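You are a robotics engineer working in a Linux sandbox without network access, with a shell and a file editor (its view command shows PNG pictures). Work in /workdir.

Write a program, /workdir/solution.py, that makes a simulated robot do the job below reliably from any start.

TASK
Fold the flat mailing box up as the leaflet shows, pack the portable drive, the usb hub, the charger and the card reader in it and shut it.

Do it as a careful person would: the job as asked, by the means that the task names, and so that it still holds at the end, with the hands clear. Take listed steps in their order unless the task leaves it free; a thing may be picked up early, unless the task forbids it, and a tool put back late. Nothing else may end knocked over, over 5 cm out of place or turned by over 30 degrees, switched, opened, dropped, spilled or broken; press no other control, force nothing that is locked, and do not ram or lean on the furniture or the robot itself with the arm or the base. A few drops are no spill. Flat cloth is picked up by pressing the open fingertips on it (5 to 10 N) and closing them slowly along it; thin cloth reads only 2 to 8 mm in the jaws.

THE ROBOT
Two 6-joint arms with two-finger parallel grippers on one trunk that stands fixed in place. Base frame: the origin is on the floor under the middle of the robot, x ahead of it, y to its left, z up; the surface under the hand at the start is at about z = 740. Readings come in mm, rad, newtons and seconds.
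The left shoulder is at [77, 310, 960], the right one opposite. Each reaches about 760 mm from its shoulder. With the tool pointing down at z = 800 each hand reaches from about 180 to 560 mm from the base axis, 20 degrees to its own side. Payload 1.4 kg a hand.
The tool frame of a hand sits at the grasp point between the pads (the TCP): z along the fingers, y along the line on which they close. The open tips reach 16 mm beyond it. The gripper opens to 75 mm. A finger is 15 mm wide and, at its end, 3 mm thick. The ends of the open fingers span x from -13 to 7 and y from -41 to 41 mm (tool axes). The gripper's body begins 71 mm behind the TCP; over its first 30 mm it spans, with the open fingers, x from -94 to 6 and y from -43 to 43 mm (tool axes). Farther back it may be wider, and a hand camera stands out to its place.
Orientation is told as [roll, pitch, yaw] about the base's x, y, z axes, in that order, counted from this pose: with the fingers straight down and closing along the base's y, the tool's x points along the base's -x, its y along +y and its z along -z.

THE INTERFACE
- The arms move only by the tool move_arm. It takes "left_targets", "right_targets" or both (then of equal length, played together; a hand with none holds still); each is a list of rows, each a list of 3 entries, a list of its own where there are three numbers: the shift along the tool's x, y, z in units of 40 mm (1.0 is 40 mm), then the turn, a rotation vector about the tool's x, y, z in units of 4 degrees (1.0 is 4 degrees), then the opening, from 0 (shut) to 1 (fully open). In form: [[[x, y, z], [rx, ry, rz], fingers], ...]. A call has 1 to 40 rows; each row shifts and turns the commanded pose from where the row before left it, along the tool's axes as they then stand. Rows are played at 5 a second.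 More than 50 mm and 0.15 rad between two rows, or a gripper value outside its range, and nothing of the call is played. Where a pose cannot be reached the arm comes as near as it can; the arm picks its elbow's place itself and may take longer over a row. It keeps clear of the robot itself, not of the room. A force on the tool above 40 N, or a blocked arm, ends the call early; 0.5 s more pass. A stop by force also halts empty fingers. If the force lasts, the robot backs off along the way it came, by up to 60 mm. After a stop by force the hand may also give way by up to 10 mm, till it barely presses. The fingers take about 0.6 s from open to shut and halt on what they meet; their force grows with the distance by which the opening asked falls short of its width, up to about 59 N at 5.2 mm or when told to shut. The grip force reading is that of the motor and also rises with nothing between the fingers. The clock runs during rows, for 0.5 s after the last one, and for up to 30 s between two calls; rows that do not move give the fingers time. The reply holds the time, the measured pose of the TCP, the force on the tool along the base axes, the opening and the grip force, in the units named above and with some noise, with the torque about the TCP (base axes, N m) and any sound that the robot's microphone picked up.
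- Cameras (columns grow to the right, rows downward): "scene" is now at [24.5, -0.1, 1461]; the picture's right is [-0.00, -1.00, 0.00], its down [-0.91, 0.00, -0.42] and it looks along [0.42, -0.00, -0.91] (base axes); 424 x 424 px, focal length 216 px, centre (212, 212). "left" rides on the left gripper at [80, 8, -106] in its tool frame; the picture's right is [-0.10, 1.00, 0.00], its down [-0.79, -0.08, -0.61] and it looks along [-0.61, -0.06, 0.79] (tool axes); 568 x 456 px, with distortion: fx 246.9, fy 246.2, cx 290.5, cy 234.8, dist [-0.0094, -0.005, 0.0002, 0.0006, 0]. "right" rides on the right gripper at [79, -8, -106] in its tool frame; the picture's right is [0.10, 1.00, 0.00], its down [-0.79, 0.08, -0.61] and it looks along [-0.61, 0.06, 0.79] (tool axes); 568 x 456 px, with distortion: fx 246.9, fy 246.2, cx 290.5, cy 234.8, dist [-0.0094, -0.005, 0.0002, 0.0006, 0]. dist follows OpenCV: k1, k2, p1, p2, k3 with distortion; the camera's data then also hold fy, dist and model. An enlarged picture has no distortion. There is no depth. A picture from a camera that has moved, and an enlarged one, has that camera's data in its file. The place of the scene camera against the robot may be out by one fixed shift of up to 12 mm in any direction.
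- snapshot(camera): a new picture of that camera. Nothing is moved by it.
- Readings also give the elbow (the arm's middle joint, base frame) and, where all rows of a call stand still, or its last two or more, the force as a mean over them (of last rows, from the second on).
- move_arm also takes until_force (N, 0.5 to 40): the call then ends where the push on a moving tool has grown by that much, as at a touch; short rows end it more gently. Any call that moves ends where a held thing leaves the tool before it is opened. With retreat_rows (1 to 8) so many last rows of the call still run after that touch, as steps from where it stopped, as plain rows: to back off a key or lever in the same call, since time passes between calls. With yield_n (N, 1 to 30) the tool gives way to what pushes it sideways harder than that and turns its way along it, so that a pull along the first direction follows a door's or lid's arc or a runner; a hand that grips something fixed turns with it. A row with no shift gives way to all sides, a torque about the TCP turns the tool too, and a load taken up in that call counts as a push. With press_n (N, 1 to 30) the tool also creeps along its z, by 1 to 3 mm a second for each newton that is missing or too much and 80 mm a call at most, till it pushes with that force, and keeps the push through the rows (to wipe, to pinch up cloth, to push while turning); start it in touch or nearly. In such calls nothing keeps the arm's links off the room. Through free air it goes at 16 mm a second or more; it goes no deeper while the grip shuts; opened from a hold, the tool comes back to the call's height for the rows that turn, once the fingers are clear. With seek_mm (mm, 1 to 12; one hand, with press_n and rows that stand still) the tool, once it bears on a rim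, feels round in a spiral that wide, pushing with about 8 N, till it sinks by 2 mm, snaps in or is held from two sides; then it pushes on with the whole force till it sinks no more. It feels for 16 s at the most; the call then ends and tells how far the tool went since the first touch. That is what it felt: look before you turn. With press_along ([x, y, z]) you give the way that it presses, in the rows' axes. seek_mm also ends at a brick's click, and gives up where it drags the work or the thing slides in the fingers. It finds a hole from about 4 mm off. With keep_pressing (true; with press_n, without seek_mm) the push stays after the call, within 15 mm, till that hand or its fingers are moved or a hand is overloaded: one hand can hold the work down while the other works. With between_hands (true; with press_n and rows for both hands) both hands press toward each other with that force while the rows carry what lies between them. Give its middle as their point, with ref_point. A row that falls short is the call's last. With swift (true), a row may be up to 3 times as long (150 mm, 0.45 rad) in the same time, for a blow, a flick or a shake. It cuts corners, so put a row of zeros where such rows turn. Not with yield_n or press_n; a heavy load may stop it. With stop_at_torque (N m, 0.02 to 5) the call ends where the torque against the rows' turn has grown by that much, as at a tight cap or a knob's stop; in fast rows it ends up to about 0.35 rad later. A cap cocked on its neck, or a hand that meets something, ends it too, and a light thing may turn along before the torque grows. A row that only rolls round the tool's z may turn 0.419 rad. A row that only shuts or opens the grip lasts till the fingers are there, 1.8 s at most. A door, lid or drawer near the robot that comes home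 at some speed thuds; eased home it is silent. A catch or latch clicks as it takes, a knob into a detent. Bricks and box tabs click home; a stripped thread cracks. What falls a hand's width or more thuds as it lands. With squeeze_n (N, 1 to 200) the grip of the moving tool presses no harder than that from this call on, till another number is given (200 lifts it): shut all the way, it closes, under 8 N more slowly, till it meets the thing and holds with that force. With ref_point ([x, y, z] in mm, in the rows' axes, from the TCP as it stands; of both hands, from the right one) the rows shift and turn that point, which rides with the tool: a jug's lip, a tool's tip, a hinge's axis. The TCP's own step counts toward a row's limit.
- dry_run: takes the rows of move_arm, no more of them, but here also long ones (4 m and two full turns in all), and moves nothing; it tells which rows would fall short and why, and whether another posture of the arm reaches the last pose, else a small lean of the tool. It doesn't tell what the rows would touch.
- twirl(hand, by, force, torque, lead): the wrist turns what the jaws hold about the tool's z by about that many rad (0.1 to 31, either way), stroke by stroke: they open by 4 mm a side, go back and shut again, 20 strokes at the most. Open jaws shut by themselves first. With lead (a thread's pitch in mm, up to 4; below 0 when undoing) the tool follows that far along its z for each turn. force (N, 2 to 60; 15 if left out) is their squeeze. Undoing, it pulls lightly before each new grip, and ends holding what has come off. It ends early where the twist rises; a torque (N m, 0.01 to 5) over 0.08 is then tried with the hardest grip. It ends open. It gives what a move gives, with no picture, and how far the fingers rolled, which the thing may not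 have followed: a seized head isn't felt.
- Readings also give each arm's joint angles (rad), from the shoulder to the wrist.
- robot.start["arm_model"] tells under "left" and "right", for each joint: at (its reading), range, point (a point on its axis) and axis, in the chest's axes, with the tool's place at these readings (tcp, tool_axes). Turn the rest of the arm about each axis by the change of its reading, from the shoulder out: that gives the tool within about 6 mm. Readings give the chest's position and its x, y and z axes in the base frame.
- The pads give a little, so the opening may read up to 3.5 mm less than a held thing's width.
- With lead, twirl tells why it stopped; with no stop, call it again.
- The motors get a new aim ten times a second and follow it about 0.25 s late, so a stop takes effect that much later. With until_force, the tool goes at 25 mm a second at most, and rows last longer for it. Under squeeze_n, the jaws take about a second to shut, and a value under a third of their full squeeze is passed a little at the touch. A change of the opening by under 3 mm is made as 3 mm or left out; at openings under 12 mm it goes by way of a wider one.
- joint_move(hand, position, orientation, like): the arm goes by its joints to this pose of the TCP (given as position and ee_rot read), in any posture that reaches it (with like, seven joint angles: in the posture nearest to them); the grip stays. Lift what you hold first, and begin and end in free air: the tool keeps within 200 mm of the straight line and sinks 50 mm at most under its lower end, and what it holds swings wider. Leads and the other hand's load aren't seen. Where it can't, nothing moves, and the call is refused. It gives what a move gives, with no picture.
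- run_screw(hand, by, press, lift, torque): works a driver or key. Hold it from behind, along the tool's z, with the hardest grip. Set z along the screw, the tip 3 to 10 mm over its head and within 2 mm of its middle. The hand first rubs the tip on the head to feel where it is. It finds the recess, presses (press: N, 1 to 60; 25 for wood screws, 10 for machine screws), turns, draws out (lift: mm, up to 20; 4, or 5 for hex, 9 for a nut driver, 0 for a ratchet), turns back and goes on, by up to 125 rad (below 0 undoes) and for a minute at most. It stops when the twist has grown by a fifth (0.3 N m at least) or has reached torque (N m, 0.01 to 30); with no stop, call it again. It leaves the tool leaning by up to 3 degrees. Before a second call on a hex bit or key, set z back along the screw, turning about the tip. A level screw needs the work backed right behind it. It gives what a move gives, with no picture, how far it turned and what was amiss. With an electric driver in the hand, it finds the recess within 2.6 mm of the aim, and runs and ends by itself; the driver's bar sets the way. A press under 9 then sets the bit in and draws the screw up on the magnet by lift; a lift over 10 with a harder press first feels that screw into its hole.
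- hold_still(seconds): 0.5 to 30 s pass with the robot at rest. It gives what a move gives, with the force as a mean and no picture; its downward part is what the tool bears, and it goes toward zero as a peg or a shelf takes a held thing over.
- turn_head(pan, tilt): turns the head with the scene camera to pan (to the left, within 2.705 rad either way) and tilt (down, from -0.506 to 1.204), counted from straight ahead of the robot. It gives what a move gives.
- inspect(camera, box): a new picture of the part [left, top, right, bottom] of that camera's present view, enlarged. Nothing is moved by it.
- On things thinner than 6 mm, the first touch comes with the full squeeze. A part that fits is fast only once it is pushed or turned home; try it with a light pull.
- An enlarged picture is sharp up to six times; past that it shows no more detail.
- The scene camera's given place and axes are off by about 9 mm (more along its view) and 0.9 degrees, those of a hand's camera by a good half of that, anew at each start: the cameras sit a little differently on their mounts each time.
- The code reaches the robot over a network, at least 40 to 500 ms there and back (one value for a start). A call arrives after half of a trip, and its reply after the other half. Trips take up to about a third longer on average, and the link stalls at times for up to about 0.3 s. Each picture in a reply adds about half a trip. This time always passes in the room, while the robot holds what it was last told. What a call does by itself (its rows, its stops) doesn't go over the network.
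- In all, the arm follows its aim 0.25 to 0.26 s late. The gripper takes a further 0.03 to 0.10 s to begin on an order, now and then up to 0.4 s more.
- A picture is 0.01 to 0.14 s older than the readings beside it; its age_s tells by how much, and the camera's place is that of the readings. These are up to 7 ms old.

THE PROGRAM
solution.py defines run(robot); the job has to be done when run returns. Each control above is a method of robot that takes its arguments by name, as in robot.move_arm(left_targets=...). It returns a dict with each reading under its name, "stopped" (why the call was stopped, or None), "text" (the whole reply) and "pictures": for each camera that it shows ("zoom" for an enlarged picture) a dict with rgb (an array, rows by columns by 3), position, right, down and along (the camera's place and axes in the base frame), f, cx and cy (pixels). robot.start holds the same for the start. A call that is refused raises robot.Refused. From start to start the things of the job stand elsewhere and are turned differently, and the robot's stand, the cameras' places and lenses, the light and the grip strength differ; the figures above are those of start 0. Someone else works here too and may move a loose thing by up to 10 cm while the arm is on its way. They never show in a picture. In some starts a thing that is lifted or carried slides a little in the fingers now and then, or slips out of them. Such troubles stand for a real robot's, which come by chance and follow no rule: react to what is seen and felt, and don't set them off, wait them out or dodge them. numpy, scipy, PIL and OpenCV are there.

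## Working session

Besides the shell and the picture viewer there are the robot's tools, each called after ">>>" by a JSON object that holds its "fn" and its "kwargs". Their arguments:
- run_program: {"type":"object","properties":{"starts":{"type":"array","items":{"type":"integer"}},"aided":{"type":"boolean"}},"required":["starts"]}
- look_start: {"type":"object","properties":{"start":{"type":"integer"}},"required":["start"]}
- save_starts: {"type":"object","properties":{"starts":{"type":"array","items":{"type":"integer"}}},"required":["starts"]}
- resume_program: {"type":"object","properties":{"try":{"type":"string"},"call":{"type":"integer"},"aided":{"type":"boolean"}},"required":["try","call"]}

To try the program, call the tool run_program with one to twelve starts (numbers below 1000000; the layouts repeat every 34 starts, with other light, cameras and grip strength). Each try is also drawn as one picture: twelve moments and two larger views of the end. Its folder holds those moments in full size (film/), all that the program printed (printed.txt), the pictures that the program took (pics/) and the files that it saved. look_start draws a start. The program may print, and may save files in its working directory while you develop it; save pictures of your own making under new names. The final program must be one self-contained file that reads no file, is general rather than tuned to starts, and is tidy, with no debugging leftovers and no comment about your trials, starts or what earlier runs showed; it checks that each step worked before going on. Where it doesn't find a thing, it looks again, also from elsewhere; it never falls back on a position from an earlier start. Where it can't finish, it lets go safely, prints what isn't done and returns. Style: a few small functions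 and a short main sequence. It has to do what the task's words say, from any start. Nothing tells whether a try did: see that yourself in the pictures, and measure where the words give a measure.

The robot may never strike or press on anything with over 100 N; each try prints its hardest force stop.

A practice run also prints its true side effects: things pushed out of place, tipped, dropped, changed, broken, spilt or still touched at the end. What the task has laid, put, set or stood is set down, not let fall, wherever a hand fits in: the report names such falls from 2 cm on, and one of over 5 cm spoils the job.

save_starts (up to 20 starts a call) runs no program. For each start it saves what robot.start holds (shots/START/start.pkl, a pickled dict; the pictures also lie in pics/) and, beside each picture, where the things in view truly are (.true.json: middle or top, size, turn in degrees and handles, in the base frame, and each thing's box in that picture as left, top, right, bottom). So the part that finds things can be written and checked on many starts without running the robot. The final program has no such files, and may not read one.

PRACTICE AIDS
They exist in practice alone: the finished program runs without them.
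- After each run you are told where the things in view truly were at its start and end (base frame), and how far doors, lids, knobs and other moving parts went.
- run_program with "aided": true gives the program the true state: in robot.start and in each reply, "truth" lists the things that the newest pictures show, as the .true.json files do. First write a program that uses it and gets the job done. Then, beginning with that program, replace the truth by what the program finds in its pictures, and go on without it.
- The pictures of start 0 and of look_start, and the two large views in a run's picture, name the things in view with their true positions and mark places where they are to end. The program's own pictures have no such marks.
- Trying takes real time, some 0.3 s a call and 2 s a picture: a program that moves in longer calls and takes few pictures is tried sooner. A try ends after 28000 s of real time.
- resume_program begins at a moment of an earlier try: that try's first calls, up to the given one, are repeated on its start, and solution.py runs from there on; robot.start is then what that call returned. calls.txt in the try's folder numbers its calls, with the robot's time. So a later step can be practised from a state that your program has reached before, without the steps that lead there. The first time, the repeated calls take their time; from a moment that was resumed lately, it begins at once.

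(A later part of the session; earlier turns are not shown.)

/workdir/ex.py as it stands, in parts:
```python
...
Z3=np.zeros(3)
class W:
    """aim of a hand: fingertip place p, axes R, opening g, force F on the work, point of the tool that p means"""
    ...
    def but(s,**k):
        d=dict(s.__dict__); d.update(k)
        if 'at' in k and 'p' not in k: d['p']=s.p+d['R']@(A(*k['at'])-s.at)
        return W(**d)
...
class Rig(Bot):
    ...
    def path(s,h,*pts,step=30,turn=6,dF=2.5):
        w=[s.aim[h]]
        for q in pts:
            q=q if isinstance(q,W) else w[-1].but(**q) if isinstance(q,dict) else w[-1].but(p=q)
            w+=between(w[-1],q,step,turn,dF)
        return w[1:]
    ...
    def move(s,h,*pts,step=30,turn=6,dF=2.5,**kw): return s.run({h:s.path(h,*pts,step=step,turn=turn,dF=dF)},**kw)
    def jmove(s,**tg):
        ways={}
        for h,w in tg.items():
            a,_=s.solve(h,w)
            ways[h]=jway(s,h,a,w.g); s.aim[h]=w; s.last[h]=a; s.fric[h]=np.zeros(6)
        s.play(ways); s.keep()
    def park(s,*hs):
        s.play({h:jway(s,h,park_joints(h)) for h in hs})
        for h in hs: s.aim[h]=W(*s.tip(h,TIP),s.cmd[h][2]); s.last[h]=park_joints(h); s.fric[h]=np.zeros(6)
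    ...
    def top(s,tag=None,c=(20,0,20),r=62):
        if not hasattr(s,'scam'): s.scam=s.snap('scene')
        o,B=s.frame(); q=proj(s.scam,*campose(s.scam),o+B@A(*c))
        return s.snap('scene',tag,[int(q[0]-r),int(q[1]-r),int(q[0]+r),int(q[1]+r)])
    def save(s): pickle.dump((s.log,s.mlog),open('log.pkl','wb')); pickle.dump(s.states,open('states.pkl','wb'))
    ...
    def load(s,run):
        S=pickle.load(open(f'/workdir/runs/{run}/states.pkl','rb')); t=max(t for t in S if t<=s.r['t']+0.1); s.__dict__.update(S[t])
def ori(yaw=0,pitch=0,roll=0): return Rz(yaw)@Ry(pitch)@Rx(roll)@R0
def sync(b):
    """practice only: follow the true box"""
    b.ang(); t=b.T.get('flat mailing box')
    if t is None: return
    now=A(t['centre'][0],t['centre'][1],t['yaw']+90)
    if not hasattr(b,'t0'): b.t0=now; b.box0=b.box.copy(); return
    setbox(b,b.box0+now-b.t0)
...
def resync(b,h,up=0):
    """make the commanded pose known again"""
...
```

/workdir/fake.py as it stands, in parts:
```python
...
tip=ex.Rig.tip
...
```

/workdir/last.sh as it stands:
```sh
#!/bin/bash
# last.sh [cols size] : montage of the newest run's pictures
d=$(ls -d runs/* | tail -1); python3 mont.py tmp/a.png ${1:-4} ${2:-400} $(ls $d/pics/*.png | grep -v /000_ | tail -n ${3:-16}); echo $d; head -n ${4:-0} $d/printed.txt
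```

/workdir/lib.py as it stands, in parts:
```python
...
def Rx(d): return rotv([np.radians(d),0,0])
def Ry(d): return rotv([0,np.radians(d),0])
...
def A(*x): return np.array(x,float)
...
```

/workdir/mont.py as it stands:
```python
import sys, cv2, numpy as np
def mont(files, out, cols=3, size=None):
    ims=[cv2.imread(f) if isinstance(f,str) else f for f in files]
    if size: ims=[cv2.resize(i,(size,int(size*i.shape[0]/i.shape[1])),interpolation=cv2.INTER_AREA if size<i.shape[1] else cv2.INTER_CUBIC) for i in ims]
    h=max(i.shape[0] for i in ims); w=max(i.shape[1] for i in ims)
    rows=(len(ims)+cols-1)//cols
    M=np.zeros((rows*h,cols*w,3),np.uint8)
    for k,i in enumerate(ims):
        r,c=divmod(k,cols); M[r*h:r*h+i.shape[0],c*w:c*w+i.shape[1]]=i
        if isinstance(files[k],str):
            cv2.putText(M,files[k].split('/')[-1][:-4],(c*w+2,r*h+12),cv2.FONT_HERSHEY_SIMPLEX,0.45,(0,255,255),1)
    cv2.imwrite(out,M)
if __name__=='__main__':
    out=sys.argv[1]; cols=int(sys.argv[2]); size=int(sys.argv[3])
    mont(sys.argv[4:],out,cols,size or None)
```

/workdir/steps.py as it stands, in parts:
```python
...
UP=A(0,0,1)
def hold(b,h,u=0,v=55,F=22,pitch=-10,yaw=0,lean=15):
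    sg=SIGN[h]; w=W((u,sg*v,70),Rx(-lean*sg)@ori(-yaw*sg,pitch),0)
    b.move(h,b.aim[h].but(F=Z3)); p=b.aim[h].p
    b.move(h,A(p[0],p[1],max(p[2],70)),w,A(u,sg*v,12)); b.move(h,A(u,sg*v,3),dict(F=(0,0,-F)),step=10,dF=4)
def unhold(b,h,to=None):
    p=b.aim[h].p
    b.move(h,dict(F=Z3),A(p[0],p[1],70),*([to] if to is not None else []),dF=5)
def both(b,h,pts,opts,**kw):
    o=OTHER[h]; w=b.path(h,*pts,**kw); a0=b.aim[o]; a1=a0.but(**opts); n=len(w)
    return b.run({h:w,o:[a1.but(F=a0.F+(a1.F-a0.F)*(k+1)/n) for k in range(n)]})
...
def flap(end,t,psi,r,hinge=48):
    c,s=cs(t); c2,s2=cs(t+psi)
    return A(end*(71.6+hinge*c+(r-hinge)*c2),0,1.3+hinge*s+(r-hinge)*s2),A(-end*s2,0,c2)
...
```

>>> {"fn": "resume_program", "kwargs": {"try": "runs/034_start0", "call": 170, "aided": true}}

```text
start 0: the program ran to its end; ended at 393 s after 15 calls; force stops 0; side effects: parcel front is still touched; parcel inner is still touched; picture: runs/036_start0/film.png
truly, at the start (base frame, mm): flat mailing box middle [350.0, -32.0, 741.0], turned -90.0 degrees; portable drive middle [295.0, 263.0, 748.0], turned -107.0 degrees; flat mailing box inside top [352.0, -32.0, 743.0], turned -90.0 degrees; usb hub middle [529.0, 177.0, 749.0], turned -27.0 degrees; charger middle [278.0, -281.0, 750.0], turned 28.0 degrees; card reader middle [498.0, -258.0, 748.0], turned -143.0 degrees; key brush middle [245.0, 445.0, 781.0], turned -90.0 degrees; lens pen middle [245.0, 505.0, 773.0], turned -90.0 degrees; flat mailing box right side middle [350.0, -156.0, 741.0], turned to 0.0 degrees (shut 90.0, open 0.0); flat mailing box right front ear middle [253.0, -156.0, 741.0], turned to -0.0 degrees (shut 90.0, open 0.0); air bulb middle [245.0, 385.0, 784.0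], turned -90.0 degrees; flat mailing box front wall middle [256.0, -32.0, 741.0], turned to -0.0 degrees (shut 90.0, open 0.0); flat mailing box wall top middle [230.0, -32.0, 741.0], turned to -0.0 degrees (shut 90.0, open 0.0); flat mailing box inner wall middle [205.0, -32.0, 741.0], turned to 0.0 degrees (shut 90.0, open 0.0); flat mailing box right back ear middle [444.0, -156.0, 741.0], turned to 0.0 degrees (shut 90.0, open 0.0); flat mailing box back wall middle [445.0, -32.0, 741.0], turned to -0.0 degrees (shut 90.0, open 0.0)
truly, at the end (base frame, mm): flat mailing box middle [336.0, -27.0, 786.0], turned -91.0 degrees; portable drive middle [295.0, 263.0, 748.0], turned -107.0 degrees; flat mailing box inside top [338.0, -27.0, 787.0], turned -91.0 degrees; usb hub middle [529.0, 177.0, 749.0], turned -27.0 degrees; charger middle [278.0, -281.0, 750.0], turned 28.0 degrees; card reader middle [498.0, -258.0, 748.0], turned -143.0 degrees; flat mailing box right front ear middle [269.0, -93.0, 829.0], turned to 89.4 degrees (shut 90.0, open 0.0); flat mailing box right side middle [336.0, -124.0, 825.0], turned to 87.9 degrees (shut 90.0, open 0.0); flat mailing box inner wall middle [284.0, -20.0, 820.0], turned to 80.1 degrees (shut 90.0, open 0.0); flat mailing box front wall middle [267.0, -20.0, 816.0], turned to 87.4 degrees (shut 90.0, open 0.0); flat mailing box wall top middle [272.0, -16.0, 839.0], turned to 70.5 degrees (shut 90.0, open 0.0); flat mailing box left back ear middle [408.0, 50.0, 788.0], turned to 92.0 degrees (shut 90.0, open 0.0); flat mailing box left side middle [341.0, 78.0, 791.0], turned to 87.9 degrees (shut 90.0, open 0.0); flat mailing box right back ear middle [404.0, -102.0, 813.0], turned to 91.9 degrees (shut 90.0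, open 0.0); flat mailing box back wall middle [430.0, -31.0, 775.0], turned to 0.8 degrees (shut 90.0, open 0.0); flat mailing box left lid wing middle [524.0, 78.0, 748.0], turned to 0.2 degrees (shut 90.0, open 0.0)
truly, parts that move: flat mailing box right side turns from 90 (shut) to 0 (open) degrees: 0 at the start, 0 to 88.3 on the way, 87.9 at the end; flat mailing box right front ear turns from 90 (shut) to 0 (open) degrees: -0 at the start, -0 to 89.6 on the way, 89.4 at the end; flat mailing box front wall turns from 90 (shut) to 0 (open) degrees: -0 at the start, -0 to 90.1 on the way, 87.4 at the end; flat mailing box wall top turns from 90 (shut) to 0 (open) degrees: -0 at the start, -0 to 71.9 on the way, 70.5 at the end; flat mailing box inner wall turns from 90 (shut) to 0 (open) degrees: 0 at the start, 0 to 112.3 on the way, 80.1 at the end; flat mailing box right back ear turns from 90 (shut) to 0 (open) degrees: 0 at the start, 0 to 92.1 on the way, 91.9 at the end; flat mailing box back wall turns from 90 (shut) to 0 (open) degrees: -0 at the start, -1.4 to 0.8 on the way, 0.8 at the end; flat mailing box left back ear turns from 90 (shut) to 0 (open) degrees: 92.2 at the start, 92 to 92.2 on the way, 92 at the end
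o9.0 f15.4 r [-69.3 -70.3   8.9] lag [ 0.5  0.3 -1.9] F [1 1 5] FW=90 IW=112 LBE=92 LS=88 RBE=92 RFE=90 RS=88 WT=68 | 352,-29,741 y-3 t0
up l [42.3 11.9 71.6] lag [-0.3  1.1 -1.6] F [ 1 -1 -1] FW=90 IW=111 LBE=92 LS=88 RBE=92 RFE=90 RS=88 WT=69 | 352,-29,742 y-3 t0
TEXT ['left hand out of reach, approached as far as the arm can: row 2 (row 2: the arm would meet the other arm; short by 7.0 mm and 0.0 rad)']
over l [-3.8 37.9 64.2] lag [-63.2  22.1 -12.2] F [ 1  1 -2] FW=90 IW=111 LBE=92 LS=88 RBE=92 RFE=90 RS=88 WT=69 | 351,-28,742 y-2 t0
4 l [-3.2 39.7 62.3] lag [-63.8  20.3 -14.3] F [0 0 1] FW=90 IW=111 LBE=92 LS=88 RBE=92 RFE=90 RS=88 WT=69 | 351,-28,742 y-2 t0
8 l [-3.  42.5 58.1] lag [-64.   17.5 -10.1] F [ 1 -1  0] FW=90 IW=111 LBE=92 LS=88 RBE=92 RFE=90 RS=88 WT=69 | 351,-28,742 y-2 t0
12 l [-4.8 50.3 45.5] lag [-62.2   9.7   2.5] F [-1  1 -1] FW=90 IW=111 LBE=92 LS=88 RBE=92 RFE=90 RS=88 WT=69 | 351,-28,742 y-2 t0
16 l [-4.7 57.  36.8] lag [-62.3   3.   11.2] F [-2  1  0] FW=90 IW=111 LBE=92 LS=88 RBE=92 RFE=90 RS=88 WT=69 | 351,-28,742 y-2 t0
20 l [-5.9 62.8 28. ] lag [-61.1  -2.8  20. ] F [-1  2  1] FW=90 IW=111 LBE=92 LS=88 RBE=92 RFE=90 RS=88 WT=69 | 351,-28,742 y-2 t0
25 l [-6.2 71.  18.7] lag [-60.8 -11.   29.3] F [1 0 0] FW=90 IW=111 LBE=92 LS=88 RBE=92 RFE=90 RS=88 WT=69 | 351,-28,742 y-2 t0
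TEXT ['the right forearm leant on something, up to 9 N']
open r [-67.5 -63.8  10.7] lag [-1.3 -6.2 -3.7] F [-1  0  1] FW=88 IW=82 LBE=92 LS=88 RBE=92 RFE=89 RS=88 WT=72 | 343,-18,741 y-2 t0
rel r [-70.7 -69.3  76.6] lag [ 1.9 -0.7  0.4] F [-1  1 -2] BW=1 FW=87 IW=80 LBE=92 LS=88 RBE=92 RFE=89 RS=88 WT=70 | 336,-27,786 y-1 t12
```

```bash
cd /workdir; cat > solution.py <<'E'
import sys; sys.path.insert(0,'/workdir')
from steps import *
def run(robot):
    b=Rig(robot,'/workdir/cal0.pkl')
    try: go(b)
    finally: b.save()
def go(b):
    b.load('034_start0'); h='right'; o='left'
    say=lambda t:b.say(h,f"{t} o{b.r[h+'_opening']} f{b.r[h+'_finger_force']}")
    b.move(h,dict(g=0,F=(0,0,-5)),squeeze_n=20); say('')
    for f in (12,18,24,28):
        b.move(h,dict(F=(0,0,-f))); say(f)
    b.move(h,dict(F=(0,0,-28)),squeeze_n=12); say(f)
    b.move(h,dict(F=Z3),dF=5); say(0)
    b.move(h,dict(g=0.25),dict(g=0.25),dict(g=0.25),squeeze_n=200); say('open')
    b.move(h,dict(g=0.8),dict(g=0.8),dict(g=0.8)); say('open'); b.move(h,b.aim[h].p+70*UP); b.say(h,'rel')
    b.top()
E
```

```text
(no output)
```

>>> {"fn": "resume_program", "kwargs": {"try": "runs/034_start0", "call": 170, "aided": true}}

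```text
start 0: the program ran to its end; ended at 390 s after 12 calls; force stops 0; side effects: parcel is still touched; picture: runs/037_start0/film.png
truly, at the start (base frame, mm): flat mailing box middle [350.0, -32.0, 741.0], turned -90.0 degrees; portable drive middle [295.0, 263.0, 748.0], turned -107.0 degrees; flat mailing box inside top [352.0, -32.0, 743.0], turned -90.0 degrees; usb hub middle [529.0, 177.0, 749.0], turned -27.0 degrees; charger middle [278.0, -281.0, 750.0], turned 28.0 degrees; card reader middle [498.0, -258.0, 748.0], turned -143.0 degrees; key brush middle [245.0, 445.0, 781.0], turned -90.0 degrees; lens pen middle [245.0, 505.0, 773.0], turned -90.0 degrees; flat mailing box right side middle [350.0, -156.0, 741.0], turned to 0.0 degrees (shut 90.0, open 0.0); flat mailing box right front ear middle [253.0, -156.0, 741.0], turned to -0.0 degrees (shut 90.0, open 0.0); air bulb middle [245.0, 385.0, 784.0], turned -90.0 degrees; flat mailing box front wall middle [256.0, -32.0, 741.0], turned to -0.0 degrees (shut 90.0, open 0.0); flat mailing box wall top middle [230.0, -32.0, 741.0], turned to -0.0 degrees (shut 90.0, open 0.0); flat mailing box inner wall middle [205.0, -32.0, 741.0], turned to 0.0 degrees (shut 90.0, open 0.0); flat mailing box right back ear middle [444.0, -156.0, 741.0], turned to 0.0 degrees (shut 90.0, open 0.0); flat mailing box back wall middle [445.0, -32.0, 741.0], turned to -0.0 degrees (shut 90.0, open 0.0)
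truly, at the end (base frame, mm): flat mailing box middle [352.0, -29.0, 741.0], turned -93.0 degrees; portable drive middle [295.0, 263.0, 748.0], turned -107.0 degrees; flat mailing box inside top [354.0, -29.0, 743.0], turned -93.0 degrees; usb hub middle [529.0, 177.0, 749.0], turned -27.0 degrees; charger middle [278.0, -281.0, 750.0], turned 28.0 degrees; card reader middle [498.0, -258.0, 748.0], turned -143.0 degrees; flat mailing box back wall middle [446.0, -33.0, 741.0], turned to 0.2 degrees (shut 90.0, open 0.0); flat mailing box left back ear middle [423.0, 45.0, 764.0], turned to 92.2 degrees (shut 90.0, open 0.0); flat mailing box right front ear middle [280.0, -99.0, 765.0], turned to 89.6 degrees (shut 90.0, open 0.0); flat mailing box wall top middle [284.0, -26.0, 787.0], turned to 80.6 degrees (shut 90.0, open 0.0); flat mailing box left side middle [357.0, 73.0, 764.0], turned to 88.7 degrees (shut 90.0, open 0.0); flat mailing box inner wall middle [287.0, -26.0, 766.0], turned to 98.4 degrees (shut 90.0, open 0.0); flat mailing box front wall middle [280.0, -25.0, 764.0], turned to 89.4 degrees (shut 90.0, open 0.0); flat mailing box right back ear middle [416.0, -108.0, 764.0], turned to 92.1 degrees (shut 90.0, open 0.0); flat mailing box right side middle [347.0, -131.0, 764.0], turned to 88.7 degrees (shut 90.0, open 0.0); flat mailing box lid middle [535.0, -37.0, 742.0], turned to -0.2 degrees (shut 90.0, open 0.0)
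truly, parts that move: flat mailing box right side turns from 90 (shut) to 0 (open) degrees: 0 at the start, 0 to 88.7 on the way, 88.7 at the end; flat mailing box right front ear turns from 90 (shut) to 0 (open) degrees: -0 at the start, -0 to 89.6 on the way, 89.6 at the end; flat mailing box front wall turns from 90 (shut) to 0 (open) degrees: -0 at the start, -0 to 90.1 on the way, 89.4 at the end; flat mailing box wall top turns from 90 (shut) to 0 (open) degrees: -0 at the start, -0 to 81 on the way, 80.6 at the end; flat mailing box inner wall turns from 90 (shut) to 0 (open) degrees: 0 at the start, 0 to 112.3 on the way, 98.4 at the end; flat mailing box right back ear turns from 90 (shut) to 0 (open) degrees: 0 at the start, 0 to 92.1 on the way, 92.1 at the end; flat mailing box back wall turns from 90 (shut) to 0 (open) degrees: -0 at the start, -0 to 0.3 on the way, 0.2 at the end; flat mailing box left back ear turns from 90 (shut) to 0 (open) degrees: 92.2 at the start, 92.2 to 92.2 on the way, 92.2 at the end
 o8.7 f20.6 r [-69.3 -70.3   9. ] lag [ 0.5  0.3 -2. ] F [1 1 6] FW=90 IW=112 LBE=92 LS=88 RBE=92 RFE=90 RS=88 WT=68 | 352,-29,741 y-3 t0
12 o8.7 f20.6 r [-69.4 -70.7   8.3] lag [ 0.6  0.7 -1.3] F [ 1  1 10] FW=90 IW=112 LBE=92 LS=88 RBE=92 RFE=90 RS=88 WT=68 | 352,-29,741 y-3 t0
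18 o8.7 f20.6 r [-69.9 -70.6   7.8] lag [ 1.1  0.6 -0.8] F [ 1  0 15] FW=90 IW=111 LBE=92 LS=88 RBE=92 RFE=90 RS=88 WT=69 | 352,-29,741 y-3 t0
24 o9.0 f21.6 r [-70.1 -70.2   6.9] lag [1.3 0.2 0.1] F [ 1  0 21] FW=90 IW=105 LBE=92 LS=88 RBE=92 RFE=90 RS=88 WT=75 | 352,-29,741 y-3 t0
28 o9.0 f21.2 r [-70.6 -70.3   6.2] lag [1.8 0.3 0.8] F [ 1 -1 24] FW=90 IW=101 LBE=92 LS=89 RBE=92 RFE=90 RS=89 WT=79 | 352,-29,741 y-3 t0
TEXT ['heard: click, click']
28 o9.3 f13.2 r [-70.3 -70.2   2.8] lag [1.5 0.2 4.2] F [ 0  0 23] FW=90 IW=99 LBE=92 LS=89 RBE=92 RFE=90 RS=89 WT=81 | 352,-29,741 y-3 t0 heard:click, click
0 o9.3 f13.4 r [-69.3 -71.2   4.8] lag [0.5 1.2 2.2] F [ 0  1 -3] FW=90 IW=99 LBE=92 LS=89 RBE=92 RFE=90 RS=89 WT=81 | 352,-29,741 y-3 t0
open o19.2 f0.1 r [-71.7 -71.9   5.4] lag [2.9 1.9 1.6] F [0 0 0] FW=89 IW=98 LBE=92 LS=89 RBE=92 RFE=90 RS=89 WT=81 | 352,-29,741 y-3 t0
open o60.0 f0.2 r [-71.1 -71.6   5.3] lag [2.3 1.6 1.7] F [ 1  0 -2] FW=89 IW=98 LBE=92 LS=89 RBE=92 RFE=90 RS=89 WT=81 | 352,-29,741 y-3 t0
rel r [-67.8 -70.9  79. ] lag [-1.   0.9 -2. ] F [-1  0 -1] FW=89 IW=98 LBE=92 LS=89 RBE=92 RFE=90 RS=89 WT=81 | 352,-29,741 y-3 t0
```

```bash
cd /workdir; tail -4 runs/037_start0/calls.txt; ./last.sh 1 700 1; cat > solution.py <<'E'
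import sys; sys.path.insert(0,'/workdir')
from steps import *
def run(robot):
    b=Rig(robot,'/workdir/cal0.pkl')
    try: go(b)
    finally: b.save()
def go(b):
    b.load('037_start0'); h='right'; o='left'
    unhold(b,o,A(42,150,100)); sync(b)
    b.move(h,W((-68,-40,70),ori(0,8),0)); b.move(h,A(-68,-40,52))
    for f in (4,8,12,18,25):
        b.move(h,dict(p=A(-68,-40,48),F=(0,0,-f))); b.say(h,f)
    b.move(h,dict(F=Z3),A(-68,-40,70),dF=5); b.say(h,'rel'); b.park('left','right'); b.say(h,'park')
    b.top(c=(60,0,20),r=70)
E
```

```text
179 387.7 s move_arm
180 389.0 s move_arm
181 389.2 s snapshot
182 389.5 s inspect
runs/037_start0
```

View /workdir/tmp/a.png

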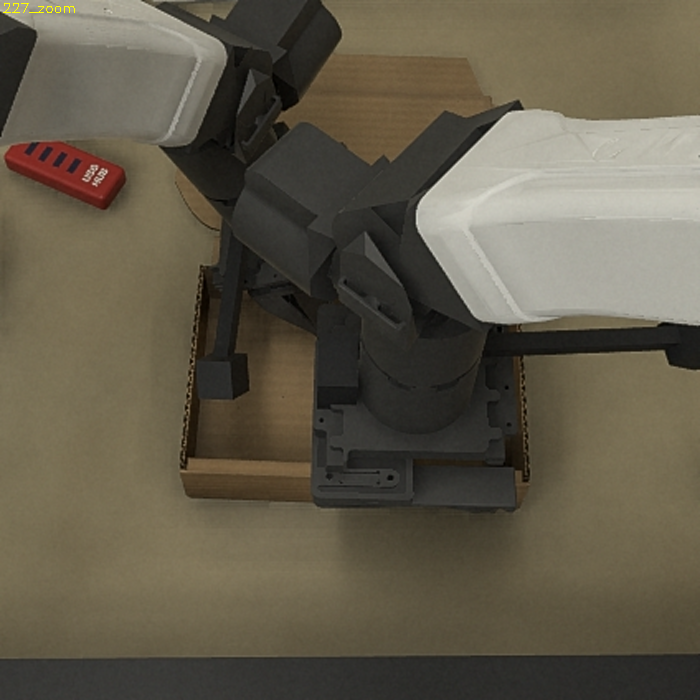

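>>> {"fn": "resume_program", "kwargs": {"try": "runs/037_start0", "call": 182, "aided": true}}

```text
start 0: the program ran to its end; ended at 410 s after 12 calls; force stops 0; side effects: none; picture: runs/038_start0/film.png
truly, at the start (base frame, mm): flat mailing box middle [350.0, -32.0, 741.0], turned -90.0 degrees; portable drive middle [295.0, 263.0, 748.0], turned -107.0 degrees; flat mailing box inside top [352.0, -32.0, 743.0], turned -90.0 degrees; usb hub middle [529.0, 177.0, 749.0], turned -27.0 degrees; charger middle [278.0, -281.0, 750.0], turned 28.0 degrees; card reader middle [498.0, -258.0, 748.0], turned -143.0 degrees; key brush middle [245.0, 445.0, 781.0], turned -90.0 degrees; lens pen middle [245.0, 505.0, 773.0], turned -90.0 degrees; flat mailing box right side middle [350.0, -156.0, 741.0], turned to 0.0 degrees (shut 90.0, open 0.0); flat mailing box right front ear middle [253.0, -156.0, 741.0], turned to -0.0 degrees (shut 90.0, open 0.0); air bulb middle [245.0, 385.0, 784.0], turned -90.0 degrees; flat mailing box front wall middle [256.0, -32.0, 741.0], turned to -0.0 degrees (shut 90.0, open 0.0); flat mailing box wall top middle [230.0, -32.0, 741.0], turned to -0.0 degrees (shut 90.0, open 0.0); flat mailing box inner wall middle [205.0, -32.0, 741.0], turned to 0.0 degrees (shut 90.0, open 0.0); flat mailing box right back ear middle [444.0, -156.0, 741.0], turned to 0.0 degrees (shut 90.0, open 0.0); flat mailing box back wall middle [445.0, -32.0, 741.0], turned to -0.0 degrees (shut 90.0, open 0.0)
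truly, at the end (base frame, mm): flat mailing box middle [352.0, -29.0, 741.0], turned -93.0 degrees; portable drive middle [295.0, 263.0, 748.0], turned -107.0 degrees; flat mailing box inside top [354.0, -29.0, 743.0], turned -93.0 degrees; usb hub middle [529.0, 177.0, 749.0], turned -27.0 degrees; charger middle [278.0, -281.0, 750.0], turned 28.0 degrees; card reader middle [498.0, -258.0, 748.0], turned -143.0 degrees; key brush middle [245.0, 445.0, 781.0], turned -90.0 degrees; air bulb middle [245.0, 385.0, 784.0], turned -90.0 degrees; lens pen middle [245.0, 505.0, 773.0], turned -90.0 degrees; purple cloth middle [446.0, 296.0, 760.0], its own corners [[392.0, 222.0, 742.0], [460.0, 269.0, 741.0], [571.0, 291.0, 741.0], [341.0, 377.0, 741.0]], 31% lying open; kit tray middle [426.0, 540.0, 753.0], turned -90.0 degrees; flat mailing box right side middle [347.0, -130.0, 764.0], turned to 89.4 degrees (shut 90.0, open 0.0); flat mailing box right front ear middle [280.0, -99.0, 764.0], turned to 89.6 degrees (shut 90.0, open 0.0); flat mailing box right back ear middle [416.0, -108.0, 764.0], turned to 92.0 degrees (shut 90.0, open 0.0); flat mailing box left side middle [357.0, 73.0, 764.0], turned to 89.4 degrees (shut 90.0, open 0.0); flat mailing box wall top middle [284.0, -26.0, 786.0], turned to 91.9 degrees (shut 90.0, open 0.0)
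truly, parts that move: flat mailing box right side turns from 90 (shut) to 0 (open) degrees: 0 at the start, 0 to 89.4 on the way, 89.4 at the end; flat mailing box right front ear turns from 90 (shut) to 0 (open) degrees: -0 at the start, -0 to 89.6 on the way, 89.6 at the end; flat mailing box front wall turns from 90 (shut) to 0 (open) degrees: -0 at the start, -0 to 90.1 on the way, 89.3 at the end; flat mailing box wall top turns from 90 (shut) to 0 (open) degrees: -0 at the start, -0 to 91.9 on the way, 91.9 at the end; flat mailing box inner wall turns from 90 (shut) to 0 (open) degrees: 0 at the start, 0 to 112.3 on the way, 87.2 at the end; flat mailing box right back ear turns from 90 (shut) to 0 (open) degrees: 0 at the start, 0 to 92.1 on the way, 92 at the end; flat mailing box back wall turns from 90 (shut) to 0 (open) degrees: -0 at the start, -0 to 0.3 on the way, 0.1 at the end; flat mailing box left back ear turns from 90 (shut) to 0 (open) degrees: 92.2 at the start, 92.2 to 92.2 on the way, 92.2 at the end
4 r [-66.9 -39.9  49.5] lag [-1.1 -0.1 -1.5] F [1 0 7] FW=89 IW=98 LBE=92 LS=89 RBE=92 RFE=90 RS=89 WT=81 | 352,-29,741 y-3 t0
8 r [-66.7 -40.   49.1] lag [-1.3 -0.  -1.1] F [ 0  0 12] FW=89 IW=98 LBE=92 LS=89 RBE=92 RFE=90 RS=89 WT=81 | 352,-29,741 y-3 t0
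12 r [-67.  -39.5  48.7] lag [-1.  -0.5 -0.7] F [ 1  0 15] FW=89 IW=98 LBE=92 LS=89 RBE=92 RFE=90 RS=89 WT=81 | 352,-29,741 y-3 t0
18 r [-66.2 -40.1  47.7] lag [-1.8  0.1  0.3] F [ 0 -1 19] FW=90 IW=94 LBE=92 LS=89 RBE=92 RFE=90 RS=89 WT=85 | 352,-29,741 y-3 t0
25 r [-65.8 -40.6  46. ] lag [-2.2  0.6  2. ] F [ 1  0 25] FW=90 IW=88 LBE=92 LS=89 RBE=92 RFE=90 RS=89 WT=91 | 352,-29,741 y-3 t0
rel r [-68.7 -40.   69.1] lag [ 0.7 -0.   0.9] F [ 0  0 -1] FW=89 IW=87 LBE=92 LS=89 RBE=92 RFE=90 RS=89 WT=92 | 352,-29,741 y-3 t0
park r [ -77.2 -364.1  229.4] lag [0. 0. 0.] F [ 2 -1  1] FW=89 LS=89 RBE=92 RFE=90 RS=89 WT=92 | 352,-29,741 y-3 t0
```

```bash
cd /workdir; tail -3 runs/038_start0/calls.txt; cat >> steps.py <<'E'
def lift_back(b,h,r=148,F=5.5):
    sg=SIGN[h]; d=A(0,-sg,0); F0=b.aim[OTHER[h]].F; at=(0,-2*sg,16)
    def arc(t,f,ft=0,out=0,z=0):
        p,T=flap(1,t,min(t,8),r,45); return W(p+A(0,sg*(134.5+out),z),Rx(-12*sg)@ori(0,-15+t/6),0,f*d+ft*T,at)
    w=arc(0,0,0,9,-1.3); b.jmove(**{h:w.but(p=w.p+70*UP)}); b.move(h,w.but(p=w.p+10*UP)); b.move(h,w.but(F=-4*UP),w.p+5*d,step=8); z=b.tip(h)[0][2]
    both(b,h,[arc(0,F,-3,0,z-1)],dict(F=F0-0.7*F*d),dF=2); b.say(h,f'edge z{z:.1f}')
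    for t in (5,15,30,50,70,88):
        b.move(h,*[arc(k,F,2.2,0,z-1) for k in np.arange(t-5 if t<=5 else t-10,t+1,5)[1:]],step=4 if t<=5 else 10,dF=1); b.say(h,t)
    both(b,h,[arc(75,F,1),arc(60,F*0.7,0.5),arc(48,2),arc(46,0,0,3),arc(46,0,0,20)],dict(F=F0),step=15,dF=3); b.say(h,'rel')
def flatten(b,h,v=20):
    sg=SIGN[h]
    def st(t,f,up=0):
        p,T=flap(1,t,0,110); return W(p+A(0,sg*v,0)+(1.3+up)*T,Rx(-15*sg)@ori(0,-20),0,-f*T)
    b.jmove(**{h:st(60,0,30)}); b.move(h,st(50,0),st(40,1),st(30,2),st(20,2.5),st(10,2.5),step=10); b.say(h,'10')
    b.move(h,st(0,4),st(0,15),step=10,dF=4); b.say(h,'0')
    b.move(h,st(0,3),st(10,0),st(25,0),st(40,0),step=10,dF=4); b.say(h,'up')
E
cat > solution.py <<'E'
import sys; sys.path.insert(0,'/workdir')
from steps import *
def run(robot):
    b=Rig(robot,'/workdir/cal0.pkl')
    try: go(b)
    finally: b.save()
def go(b):
    b.t0=A(350,-32,0); b.box0=b.box.copy(); resync(b,'left'); resync(b,'right'); b.top(c=(100,0,20),r=70); sync(b)
    b.jmove(left=W((-20,10,90),Rx(-22)@ori(0,-12),0))
    hold(b,'left',u=-20,v=0,F=24,pitch=-12,lean=22); b.top(c=(100,0,20),r=70)
    lift_back(b,'right'); b.top(c=(100,0,20),r=70); sync(b); flatten(b,'right',v=60); b.top(c=(100,0,20),r=70)
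E
python3 fake.py
```

```text
192 409.4 s move_arm
193 409.6 s snapshot
194 410.0 s inspect
ok 41.4
```

>>> {"fn": "resume_program", "kwargs": {"try": "runs/038_start0", "call": 194, "aided": true}}

```text
start 0: the program ran to its end; ended at 453 s after 26 calls; force stops 0; side effects: parcel is still touched; picture: runs/039_start0/film.png
truly, at the start (base frame, mm): flat mailing box middle [350.0, -32.0, 741.0], turned -90.0 degrees; portable drive middle [295.0, 263.0, 748.0], turned -107.0 degrees; flat mailing box inside top [352.0, -32.0, 743.0], turned -90.0 degrees; usb hub middle [529.0, 177.0, 749.0], turned -27.0 degrees; charger middle [278.0, -281.0, 750.0], turned 28.0 degrees; card reader middle [498.0, -258.0, 748.0], turned -143.0 degrees; key brush middle [245.0, 445.0, 781.0], turned -90.0 degrees; lens pen middle [245.0, 505.0, 773.0], turned -90.0 degrees; flat mailing box right side middle [350.0, -156.0, 741.0], turned to 0.0 degrees (shut 90.0, open 0.0); flat mailing box right front ear middle [253.0, -156.0, 741.0], turned to -0.0 degrees (shut 90.0, open 0.0); air bulb middle [245.0, 385.0, 784.0], turned -90.0 degrees; flat mailing box front wall middle [256.0, -32.0, 741.0], turned to -0.0 degrees (shut 90.0, open 0.0); flat mailing box wall top middle [230.0, -32.0, 741.0], turned to -0.0 degrees (shut 90.0, open 0.0); flat mailing box inner wall middle [205.0, -32.0, 741.0], turned to 0.0 degrees (shut 90.0, open 0.0); flat mailing box right back ear middle [444.0, -156.0, 741.0], turned to 0.0 degrees (shut 90.0, open 0.0); flat mailing box back wall middle [445.0, -32.0, 741.0], turned to -0.0 degrees (shut 90.0, open 0.0)
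truly, at the end (base frame, mm): flat mailing box middle [353.0, -30.0, 741.0], turned -92.0 degrees; portable drive middle [295.0, 263.0, 748.0], turned -107.0 degrees; flat mailing box inside top [354.0, -30.0, 743.0], turned -92.0 degrees; usb hub middle [529.0, 177.0, 749.0], turned -27.0 degrees; charger middle [278.0, -281.0, 750.0], turned 28.0 degrees; card reader middle [498.0, -258.0, 748.0], turned -143.0 degrees; flat mailing box inner wall middle [288.0, -28.0, 764.0], turned to 87.3 degrees (shut 90.0, open 0.0); flat mailing box front wall middle [281.0, -27.0, 764.0], turned to 89.4 degrees (shut 90.0, open 0.0); flat mailing box wall top middle [284.0, -28.0, 786.0], turned to 91.8 degrees (shut 90.0, open 0.0); flat mailing box left side middle [356.0, 72.0, 764.0], turned to 89.4 degrees (shut 90.0, open 0.0); flat mailing box right back ear middle [417.0, -109.0, 764.0], turned to 92.0 degrees (shut 90.0, open 0.0); flat mailing box right lid wing middle [535.0, -150.0, 742.0], turned to 1.3 degrees (shut 90.0, open 0.0); flat mailing box lid middle [536.0, -36.0, 741.0], turned to -0.0 degrees (shut 90.0, open 0.0); flat mailing box right side middle [349.0, -132.0, 764.0], turned to 89.4 degrees (shut 90.0, open 0.0); flat mailing box left back ear middle [423.0, 44.0, 764.0], turned to 92.1 degrees (shut 90.0, open 0.0); flat mailing box back wall middle [447.0, -33.0, 741.0], turned to 0.0 degrees (shut 90.0, open 0.0)
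truly, parts that move: flat mailing box right side turns from 90 (shut) to 0 (open) degrees: 0 at the start, 0 to 89.4 on the way, 89.4 at the end; flat mailing box right front ear turns from 90 (shut) to 0 (open) degrees: -0 at the start, -0 to 89.6 on the way, 89.6 at the end; flat mailing box front wall turns from 90 (shut) to 0 (open) degrees: -0 at the start, -0 to 89.6 on the way, 89.4 at the end; flat mailing box wall top turns from 90 (shut) to 0 (open) degrees: -0 at the start, -0 to 91.9 on the way, 91.8 at the end; flat mailing box inner wall turns from 90 (shut) to 0 (open) degrees: 0 at the start, 0 to 98.4 on the way, 87.3 at the end; flat mailing box right back ear turns from 90 (shut) to 0 (open) degrees: 0 at the start, 0 to 92.1 on the way, 92 at the end; flat mailing box back wall turns from 90 (shut) to 0 (open) degrees: -0 at the start, -0 to 0.2 on the way, 0 at the end; flat mailing box left back ear turns from 90 (shut) to 0 (open) degrees: 92.2 at the start, 92.1 to 92.2 on the way, 92.1 at the end
resync left [ 0.4 -0.2  0.1] [-0.1 -0.  -0.1]
resync right [ 0.3  0.2 -0.1] [ 0.1 -0.   0. ]
edge z1.7 r [ 215.4 -127.8    2.6] lag [ 4.2 -6.7 -0.6] F [-1 -5  4] FW=89 IW=87 LBE=92 LS=89 RBE=92 RFE=90 RS=89 WT=92 | 352,-29,741 y-2 t0
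5 r [ 213.3 -102.1   34.2] lag [  4.5 -32.4 -10.4] F [0 0 0] FW=89 IW=87 LBE=92 LS=89 RBE=92 RFE=90 RLW=1 RS=89 WT=92 | 352,-29,741 y-2 t0
15 r [204.3 -95.3  64.9] lag [  5.6 -39.2 -11. ] F [-1 -1  0] FW=89 IW=87 LBE=92 LS=89 RBE=92 RFE=90 RLW=1 RS=89 WT=92 | 352,-29,741 y-2 t0
30 r [180.4 -98.6  95.7] lag [ 11.3 -35.9  -7.8] F [ 2  0 -1] FW=89 IW=87 LBE=92 LS=89 RBE=92 RFE=90 RLW=1 RS=89 WT=92 | 352,-29,741 y-2 t0
50 r [ 138.4 -101.8  130.8] lag [ 16.7 -32.7  -6.9] F [0 0 0] FW=89 IW=87 LBE=92 LS=89 RBE=92 RFE=90 RLW=1 RS=89 WT=92 | 353,-29,741 y-2 t0
70 r [  90.5 -105.1  150. ] lag [ 17.9 -29.4  -4.9] F [2 0 1] FW=89 IW=87 LBE=92 LS=89 RBE=92 RFE=90 RLW=1 RS=89 WT=92 | 353,-29,741 y-2 t0
88 r [  49.  -106.5  153.8] lag [ 13.4 -28.   -4.3] F [2 0 1] FW=89 IW=87 LBE=92 LS=89 RBE=92 RFE=90 RS=89 WT=92 | 353,-30,741 y-2 t0
rel r [ 164.  -153.5  113.6] lag [-0.6 -1.   3.4] F [1 1 0] FW=89 IW=87 LBE=92 LS=89 RBE=92 RFE=90 RLW=1 RS=89 WT=92 | 353,-30,741 y-2 t0
10 r [175.8 -65.1  13.4] lag [3.9 5.1 8.3] F [0 0 0] FW=89 IW=87 LS=89 RBE=92 RFE=90 RLW=1 RS=89 WT=92 | 353,-30,741 y-2 t0
0 r [174.8 -66.4   2.2] lag [6.8 6.4 0.4] F [-2 -1 17] FW=89 IW=87 LS=89 RBE=92 RFE=90 RLW=1 RS=89 WT=92 | 353,-30,741 y-2 t0
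up r [153.2 -59.5  70.8] lag [ 1.8 -0.5  2.2] F [ 1  1 -1] FW=89 IW=87 LBE=92 LS=89 RBE=92 RFE=90 RLW=1 RS=89 WT=92 | 353,-30,741 y-2 t0
```

```bash
cd /workdir; python3 - <<'E'
s=open('steps.py').read()
s=s.replace("Rx(-12*sg)@ori(0,-15+t/6),0,f*d+ft*T,at)","Rx(-min(2+t/3,12)*sg)@ori(0,-9+t/10),0,f*d+ft*T,at)").replace("def lift_back(b,h,r=148,F=5.5)","def lift_back(b,h,r=125,F=6.5)")
open('steps.py','w').write(s)
E
python3 fake.py
```

```text
ok 41.0
```

>>> {"fn": "resume_program", "kwargs": {"try": "runs/038_start0", "call": 194, "aided": true}}

```text
start 0: the program ran to its end; ended at 453 s after 26 calls; force stops 0; side effects: parcel is still touched; picture: runs/040_start0/film.png
truly, at the start (base frame, mm): flat mailing box middle [350.0, -32.0, 741.0], turned -90.0 degrees; portable drive middle [295.0, 263.0, 748.0], turned -107.0 degrees; flat mailing box inside top [352.0, -32.0, 743.0], turned -90.0 degrees; usb hub middle [529.0, 177.0, 749.0], turned -27.0 degrees; charger middle [278.0, -281.0, 750.0], turned 28.0 degrees; card reader middle [498.0, -258.0, 748.0], turned -143.0 degrees; key brush middle [245.0, 445.0, 781.0], turned -90.0 degrees; lens pen middle [245.0, 505.0, 773.0], turned -90.0 degrees; flat mailing box right side middle [350.0, -156.0, 741.0], turned to 0.0 degrees (shut 90.0, open 0.0); flat mailing box right front ear middle [253.0, -156.0, 741.0], turned to -0.0 degrees (shut 90.0, open 0.0); air bulb middle [245.0, 385.0, 784.0], turned -90.0 degrees; flat mailing box front wall middle [256.0, -32.0, 741.0], turned to -0.0 degrees (shut 90.0, open 0.0); flat mailing box wall top middle [230.0, -32.0, 741.0], turned to -0.0 degrees (shut 90.0, open 0.0); flat mailing box inner wall middle [205.0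, -32.0, 741.0], turned to 0.0 degrees (shut 90.0, open 0.0); flat mailing box right back ear middle [444.0, -156.0, 741.0], turned to 0.0 degrees (shut 90.0, open 0.0); flat mailing box back wall middle [445.0, -32.0, 741.0], turned to -0.0 degrees (shut 90.0, open 0.0)
truly, at the end (base frame, mm): flat mailing box middle [353.0, -30.0, 741.0], turned -91.0 degrees; portable drive middle [295.0, 263.0, 748.0], turned -107.0 degrees; usb hub middle [529.0, 177.0, 749.0], turned -27.0 degrees; charger middle [278.0, -281.0, 750.0], turned 28.0 degrees; card reader middle [498.0, -258.0, 748.0], turned -143.0 degrees; flat mailing box inner wall middle [288.0, -28.0, 764.0], turned to 87.3 degrees (shut 90.0, open 0.0); flat mailing box front wall middle [281.0, -28.0, 764.0], turned to 89.4 degrees (shut 90.0, open 0.0); flat mailing box wall top middle [284.0, -28.0, 786.0], turned to 91.8 degrees (shut 90.0, open 0.0); flat mailing box left side middle [355.0, 72.0, 764.0], turned to 89.4 degrees (shut 90.0, open 0.0); flat mailing box right back ear middle [418.0, -108.0, 764.0], turned to 92.0 degrees (shut 90.0, open 0.0); flat mailing box right lid wing middle [536.0, -148.0, 742.0], turned to 0.4 degrees (shut 90.0, open 0.0); flat mailing box lid middle [536.0, -34.0, 741.0], turned to -0.0 degrees (shut 90.0, open 0.0); flat mailing box right side middle [350.0, -132.0, 764.0], turned to 89.4 degrees (shut 90.0, open 0.0); flat mailing box left back ear middle [422.0, 45.0, 764.0], turned to 92.1 degrees (shut 90.0, open 0.0); flat mailing box back wall middle [447.0, -32.0, 741.0], turned to 0.0 degrees (shut 90.0, open 0.0); flat mailing box lid flap middle [621.0, -36.0, 742.0], turned to 0.3 degrees (shut 90.0, open 0.0)
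truly, parts that move: flat mailing box right side turns from 90 (shut) to 0 (open) degrees: 0 at the start, 0 to 89.4 on the way, 89.4 at the end; flat mailing box right front ear turns from 90 (shut) to 0 (open) degrees: -0 at the start, -0 to 89.6 on the way, 89.6 at the end; flat mailing box front wall turns from 90 (shut) to 0 (open) degrees: -0 at the start, -0 to 89.4 on the way, 89.4 at the end; flat mailing box wall top turns from 90 (shut) to 0 (open) degrees: -0 at the start, -0 to 91.9 on the way, 91.8 at the end; flat mailing box inner wall turns from 90 (shut) to 0 (open) degrees: 0 at the start, 0 to 87.3 on the way, 87.3 at the end; flat mailing box right back ear turns from 90 (shut) to 0 (open) degrees: 0 at the start, 0 to 92 on the way, 92 at the end; flat mailing box back wall turns from 90 (shut) to 0 (open) degrees: -0 at the start, -0 to 5.9 on the way, 0 at the end; flat mailing box left side turns from 90 (shut) to 0 (open) degrees: 89.4 at the start, 89.4 to 89.4 on the way, 89.4 at the end
resync left [ 0.3 -0.1  0.1] [-0.1 -0.  -0. ]
resync right [ 0.5  0.5 -0.1] [ 0.1 -0.   0.1]
edge z0.6 r [ 194.7 -125.9    1.2] lag [ 1.9 -8.6 -0.4] F [-2 -6  3] FW=89 IW=87 LBE=92 LS=89 RBE=92 RFE=90 RS=89 WT=92 | 352,-29,741 y-2 t0
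5 r [ 195.8 -124.5   20.9] lag [ -0.5 -10.   -2.3] F [ 2 -4 -1] BW=6 FW=89 IW=87 LBE=92 LS=89 RBE=92 RFE=90 RLW=4 RS=89 WT=92 | 352,-29,741 y-1 t0
15 r [180.1 -98.5  47.1] lag [  8.6 -36.   -3.3] F [1 1 0] FW=89 IW=87 LBE=92 LS=89 RBE=92 RFE=90 RS=89 WT=92 | 353,-29,741 y-1 t0
30 r [162.8 -95.5  82.6] lag [ 10.8 -39.  -10. ] F [ 3  0 -1] FW=89 IW=87 LBE=92 LS=89 RBE=92 RFE=90 RS=89 WT=92 | 353,-29,741 y-1 t0
50 r [125.1 -97.9 110.5] lag [ 17.8 -36.6  -7.3] F [ 1  0 -2] FW=89 IW=87 LBE=92 LS=89 RBE=92 RFE=90 RS=89 WT=92 | 353,-29,741 y-1 t0
70 r [ 88.1 -99.9 127.3] lag [ 15.5 -34.6  -5.9] F [2 0 0] FW=89 IW=87 LBE=92 LS=89 RBE=92 RFE=90 RS=89 WT=92 | 353,-29,741 y-1 t0
88 r [  50.7 -103.3  131.4] lag [ 14.1 -31.2  -6.1] F [2 1 0] FW=89 IW=87 LBE=92 LS=89 RBE=92 RFE=90 RS=89 WT=92 | 353,-30,741 y-1 t0
rel r [ 151.5 -153.4   97.7] lag [-1.6 -1.1  0.7] F [1 0 0] FW=89 IW=87 LBE=92 LS=89 RBE=92 RFE=90 RS=89 WT=92 | 353,-30,741 y-1 t0
10 r [175.3 -65.4  12.6] lag [4.4 5.4 9.1] F [-3 -2  0] FW=89 IW=87 LS=89 L=-1 RBE=92 RFE=90 RS=89 WT=92 | 353,-30,741 y-1 t0
0 r [171.5 -66.2   2.3] lag [10.1  6.2  0.3] F [-2 -1 17] FW=89 IW=87 LS=89 RBE=92 RFE=90 RS=89 WT=92 | 353,-30,741 y-1 t0
up r [153.  -60.2  70.2] lag [2.  0.2 2.8] F [0 0 0] FW=89 IW=87 LBE=92 LS=89 RBE=92 RFE=90 RS=89 WT=92 | 353,-30,741 y-1 t0
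```

```bash
cd /workdir; python3 - <<'E'
s=open('steps.py').read()
s=s.replace("def lift_back(b,h,r=125,F=6.5)","def lift_back(b,h,r=130,F=9)").replace("for t in (5,15,30,50,70,88):","for t in (5,15,30,50,70,86):")
s=s.replace("    b.move(h,st(0,3),st(10,0),st(25,0),st(40,0),step=10,dF=4); b.say(h,'up')","    b.move(h,st(0,3),st(10,0),st(25,0),st(40,0),step=10,dF=4); b.say(h,'up')\n    for k in range(3): b.r=b.robot.hold_still(seconds=2); b.say(h,'wait')")
open('steps.py','w').write(s)
s=open('solution.py').read()
s=s.replace("b.jmove(left=W((-20,10,90),Rx(-22)@ori(0,-12),0))","b.jmove(left=W((48,25,90),Ry(-20)@ori(-90),0))")
s=s.replace("hold(b,'left',u=-20,v=0,F=24,pitch=-12,lean=22)","b.move('left',A(48,25,12)); b.move('left',A(48,25,3),dict(F=(0,0,-24)),step=10,dF=4)")
open('solution.py','w').write(s)
E
python3 fake.py
```

```text
ok 40.6
```

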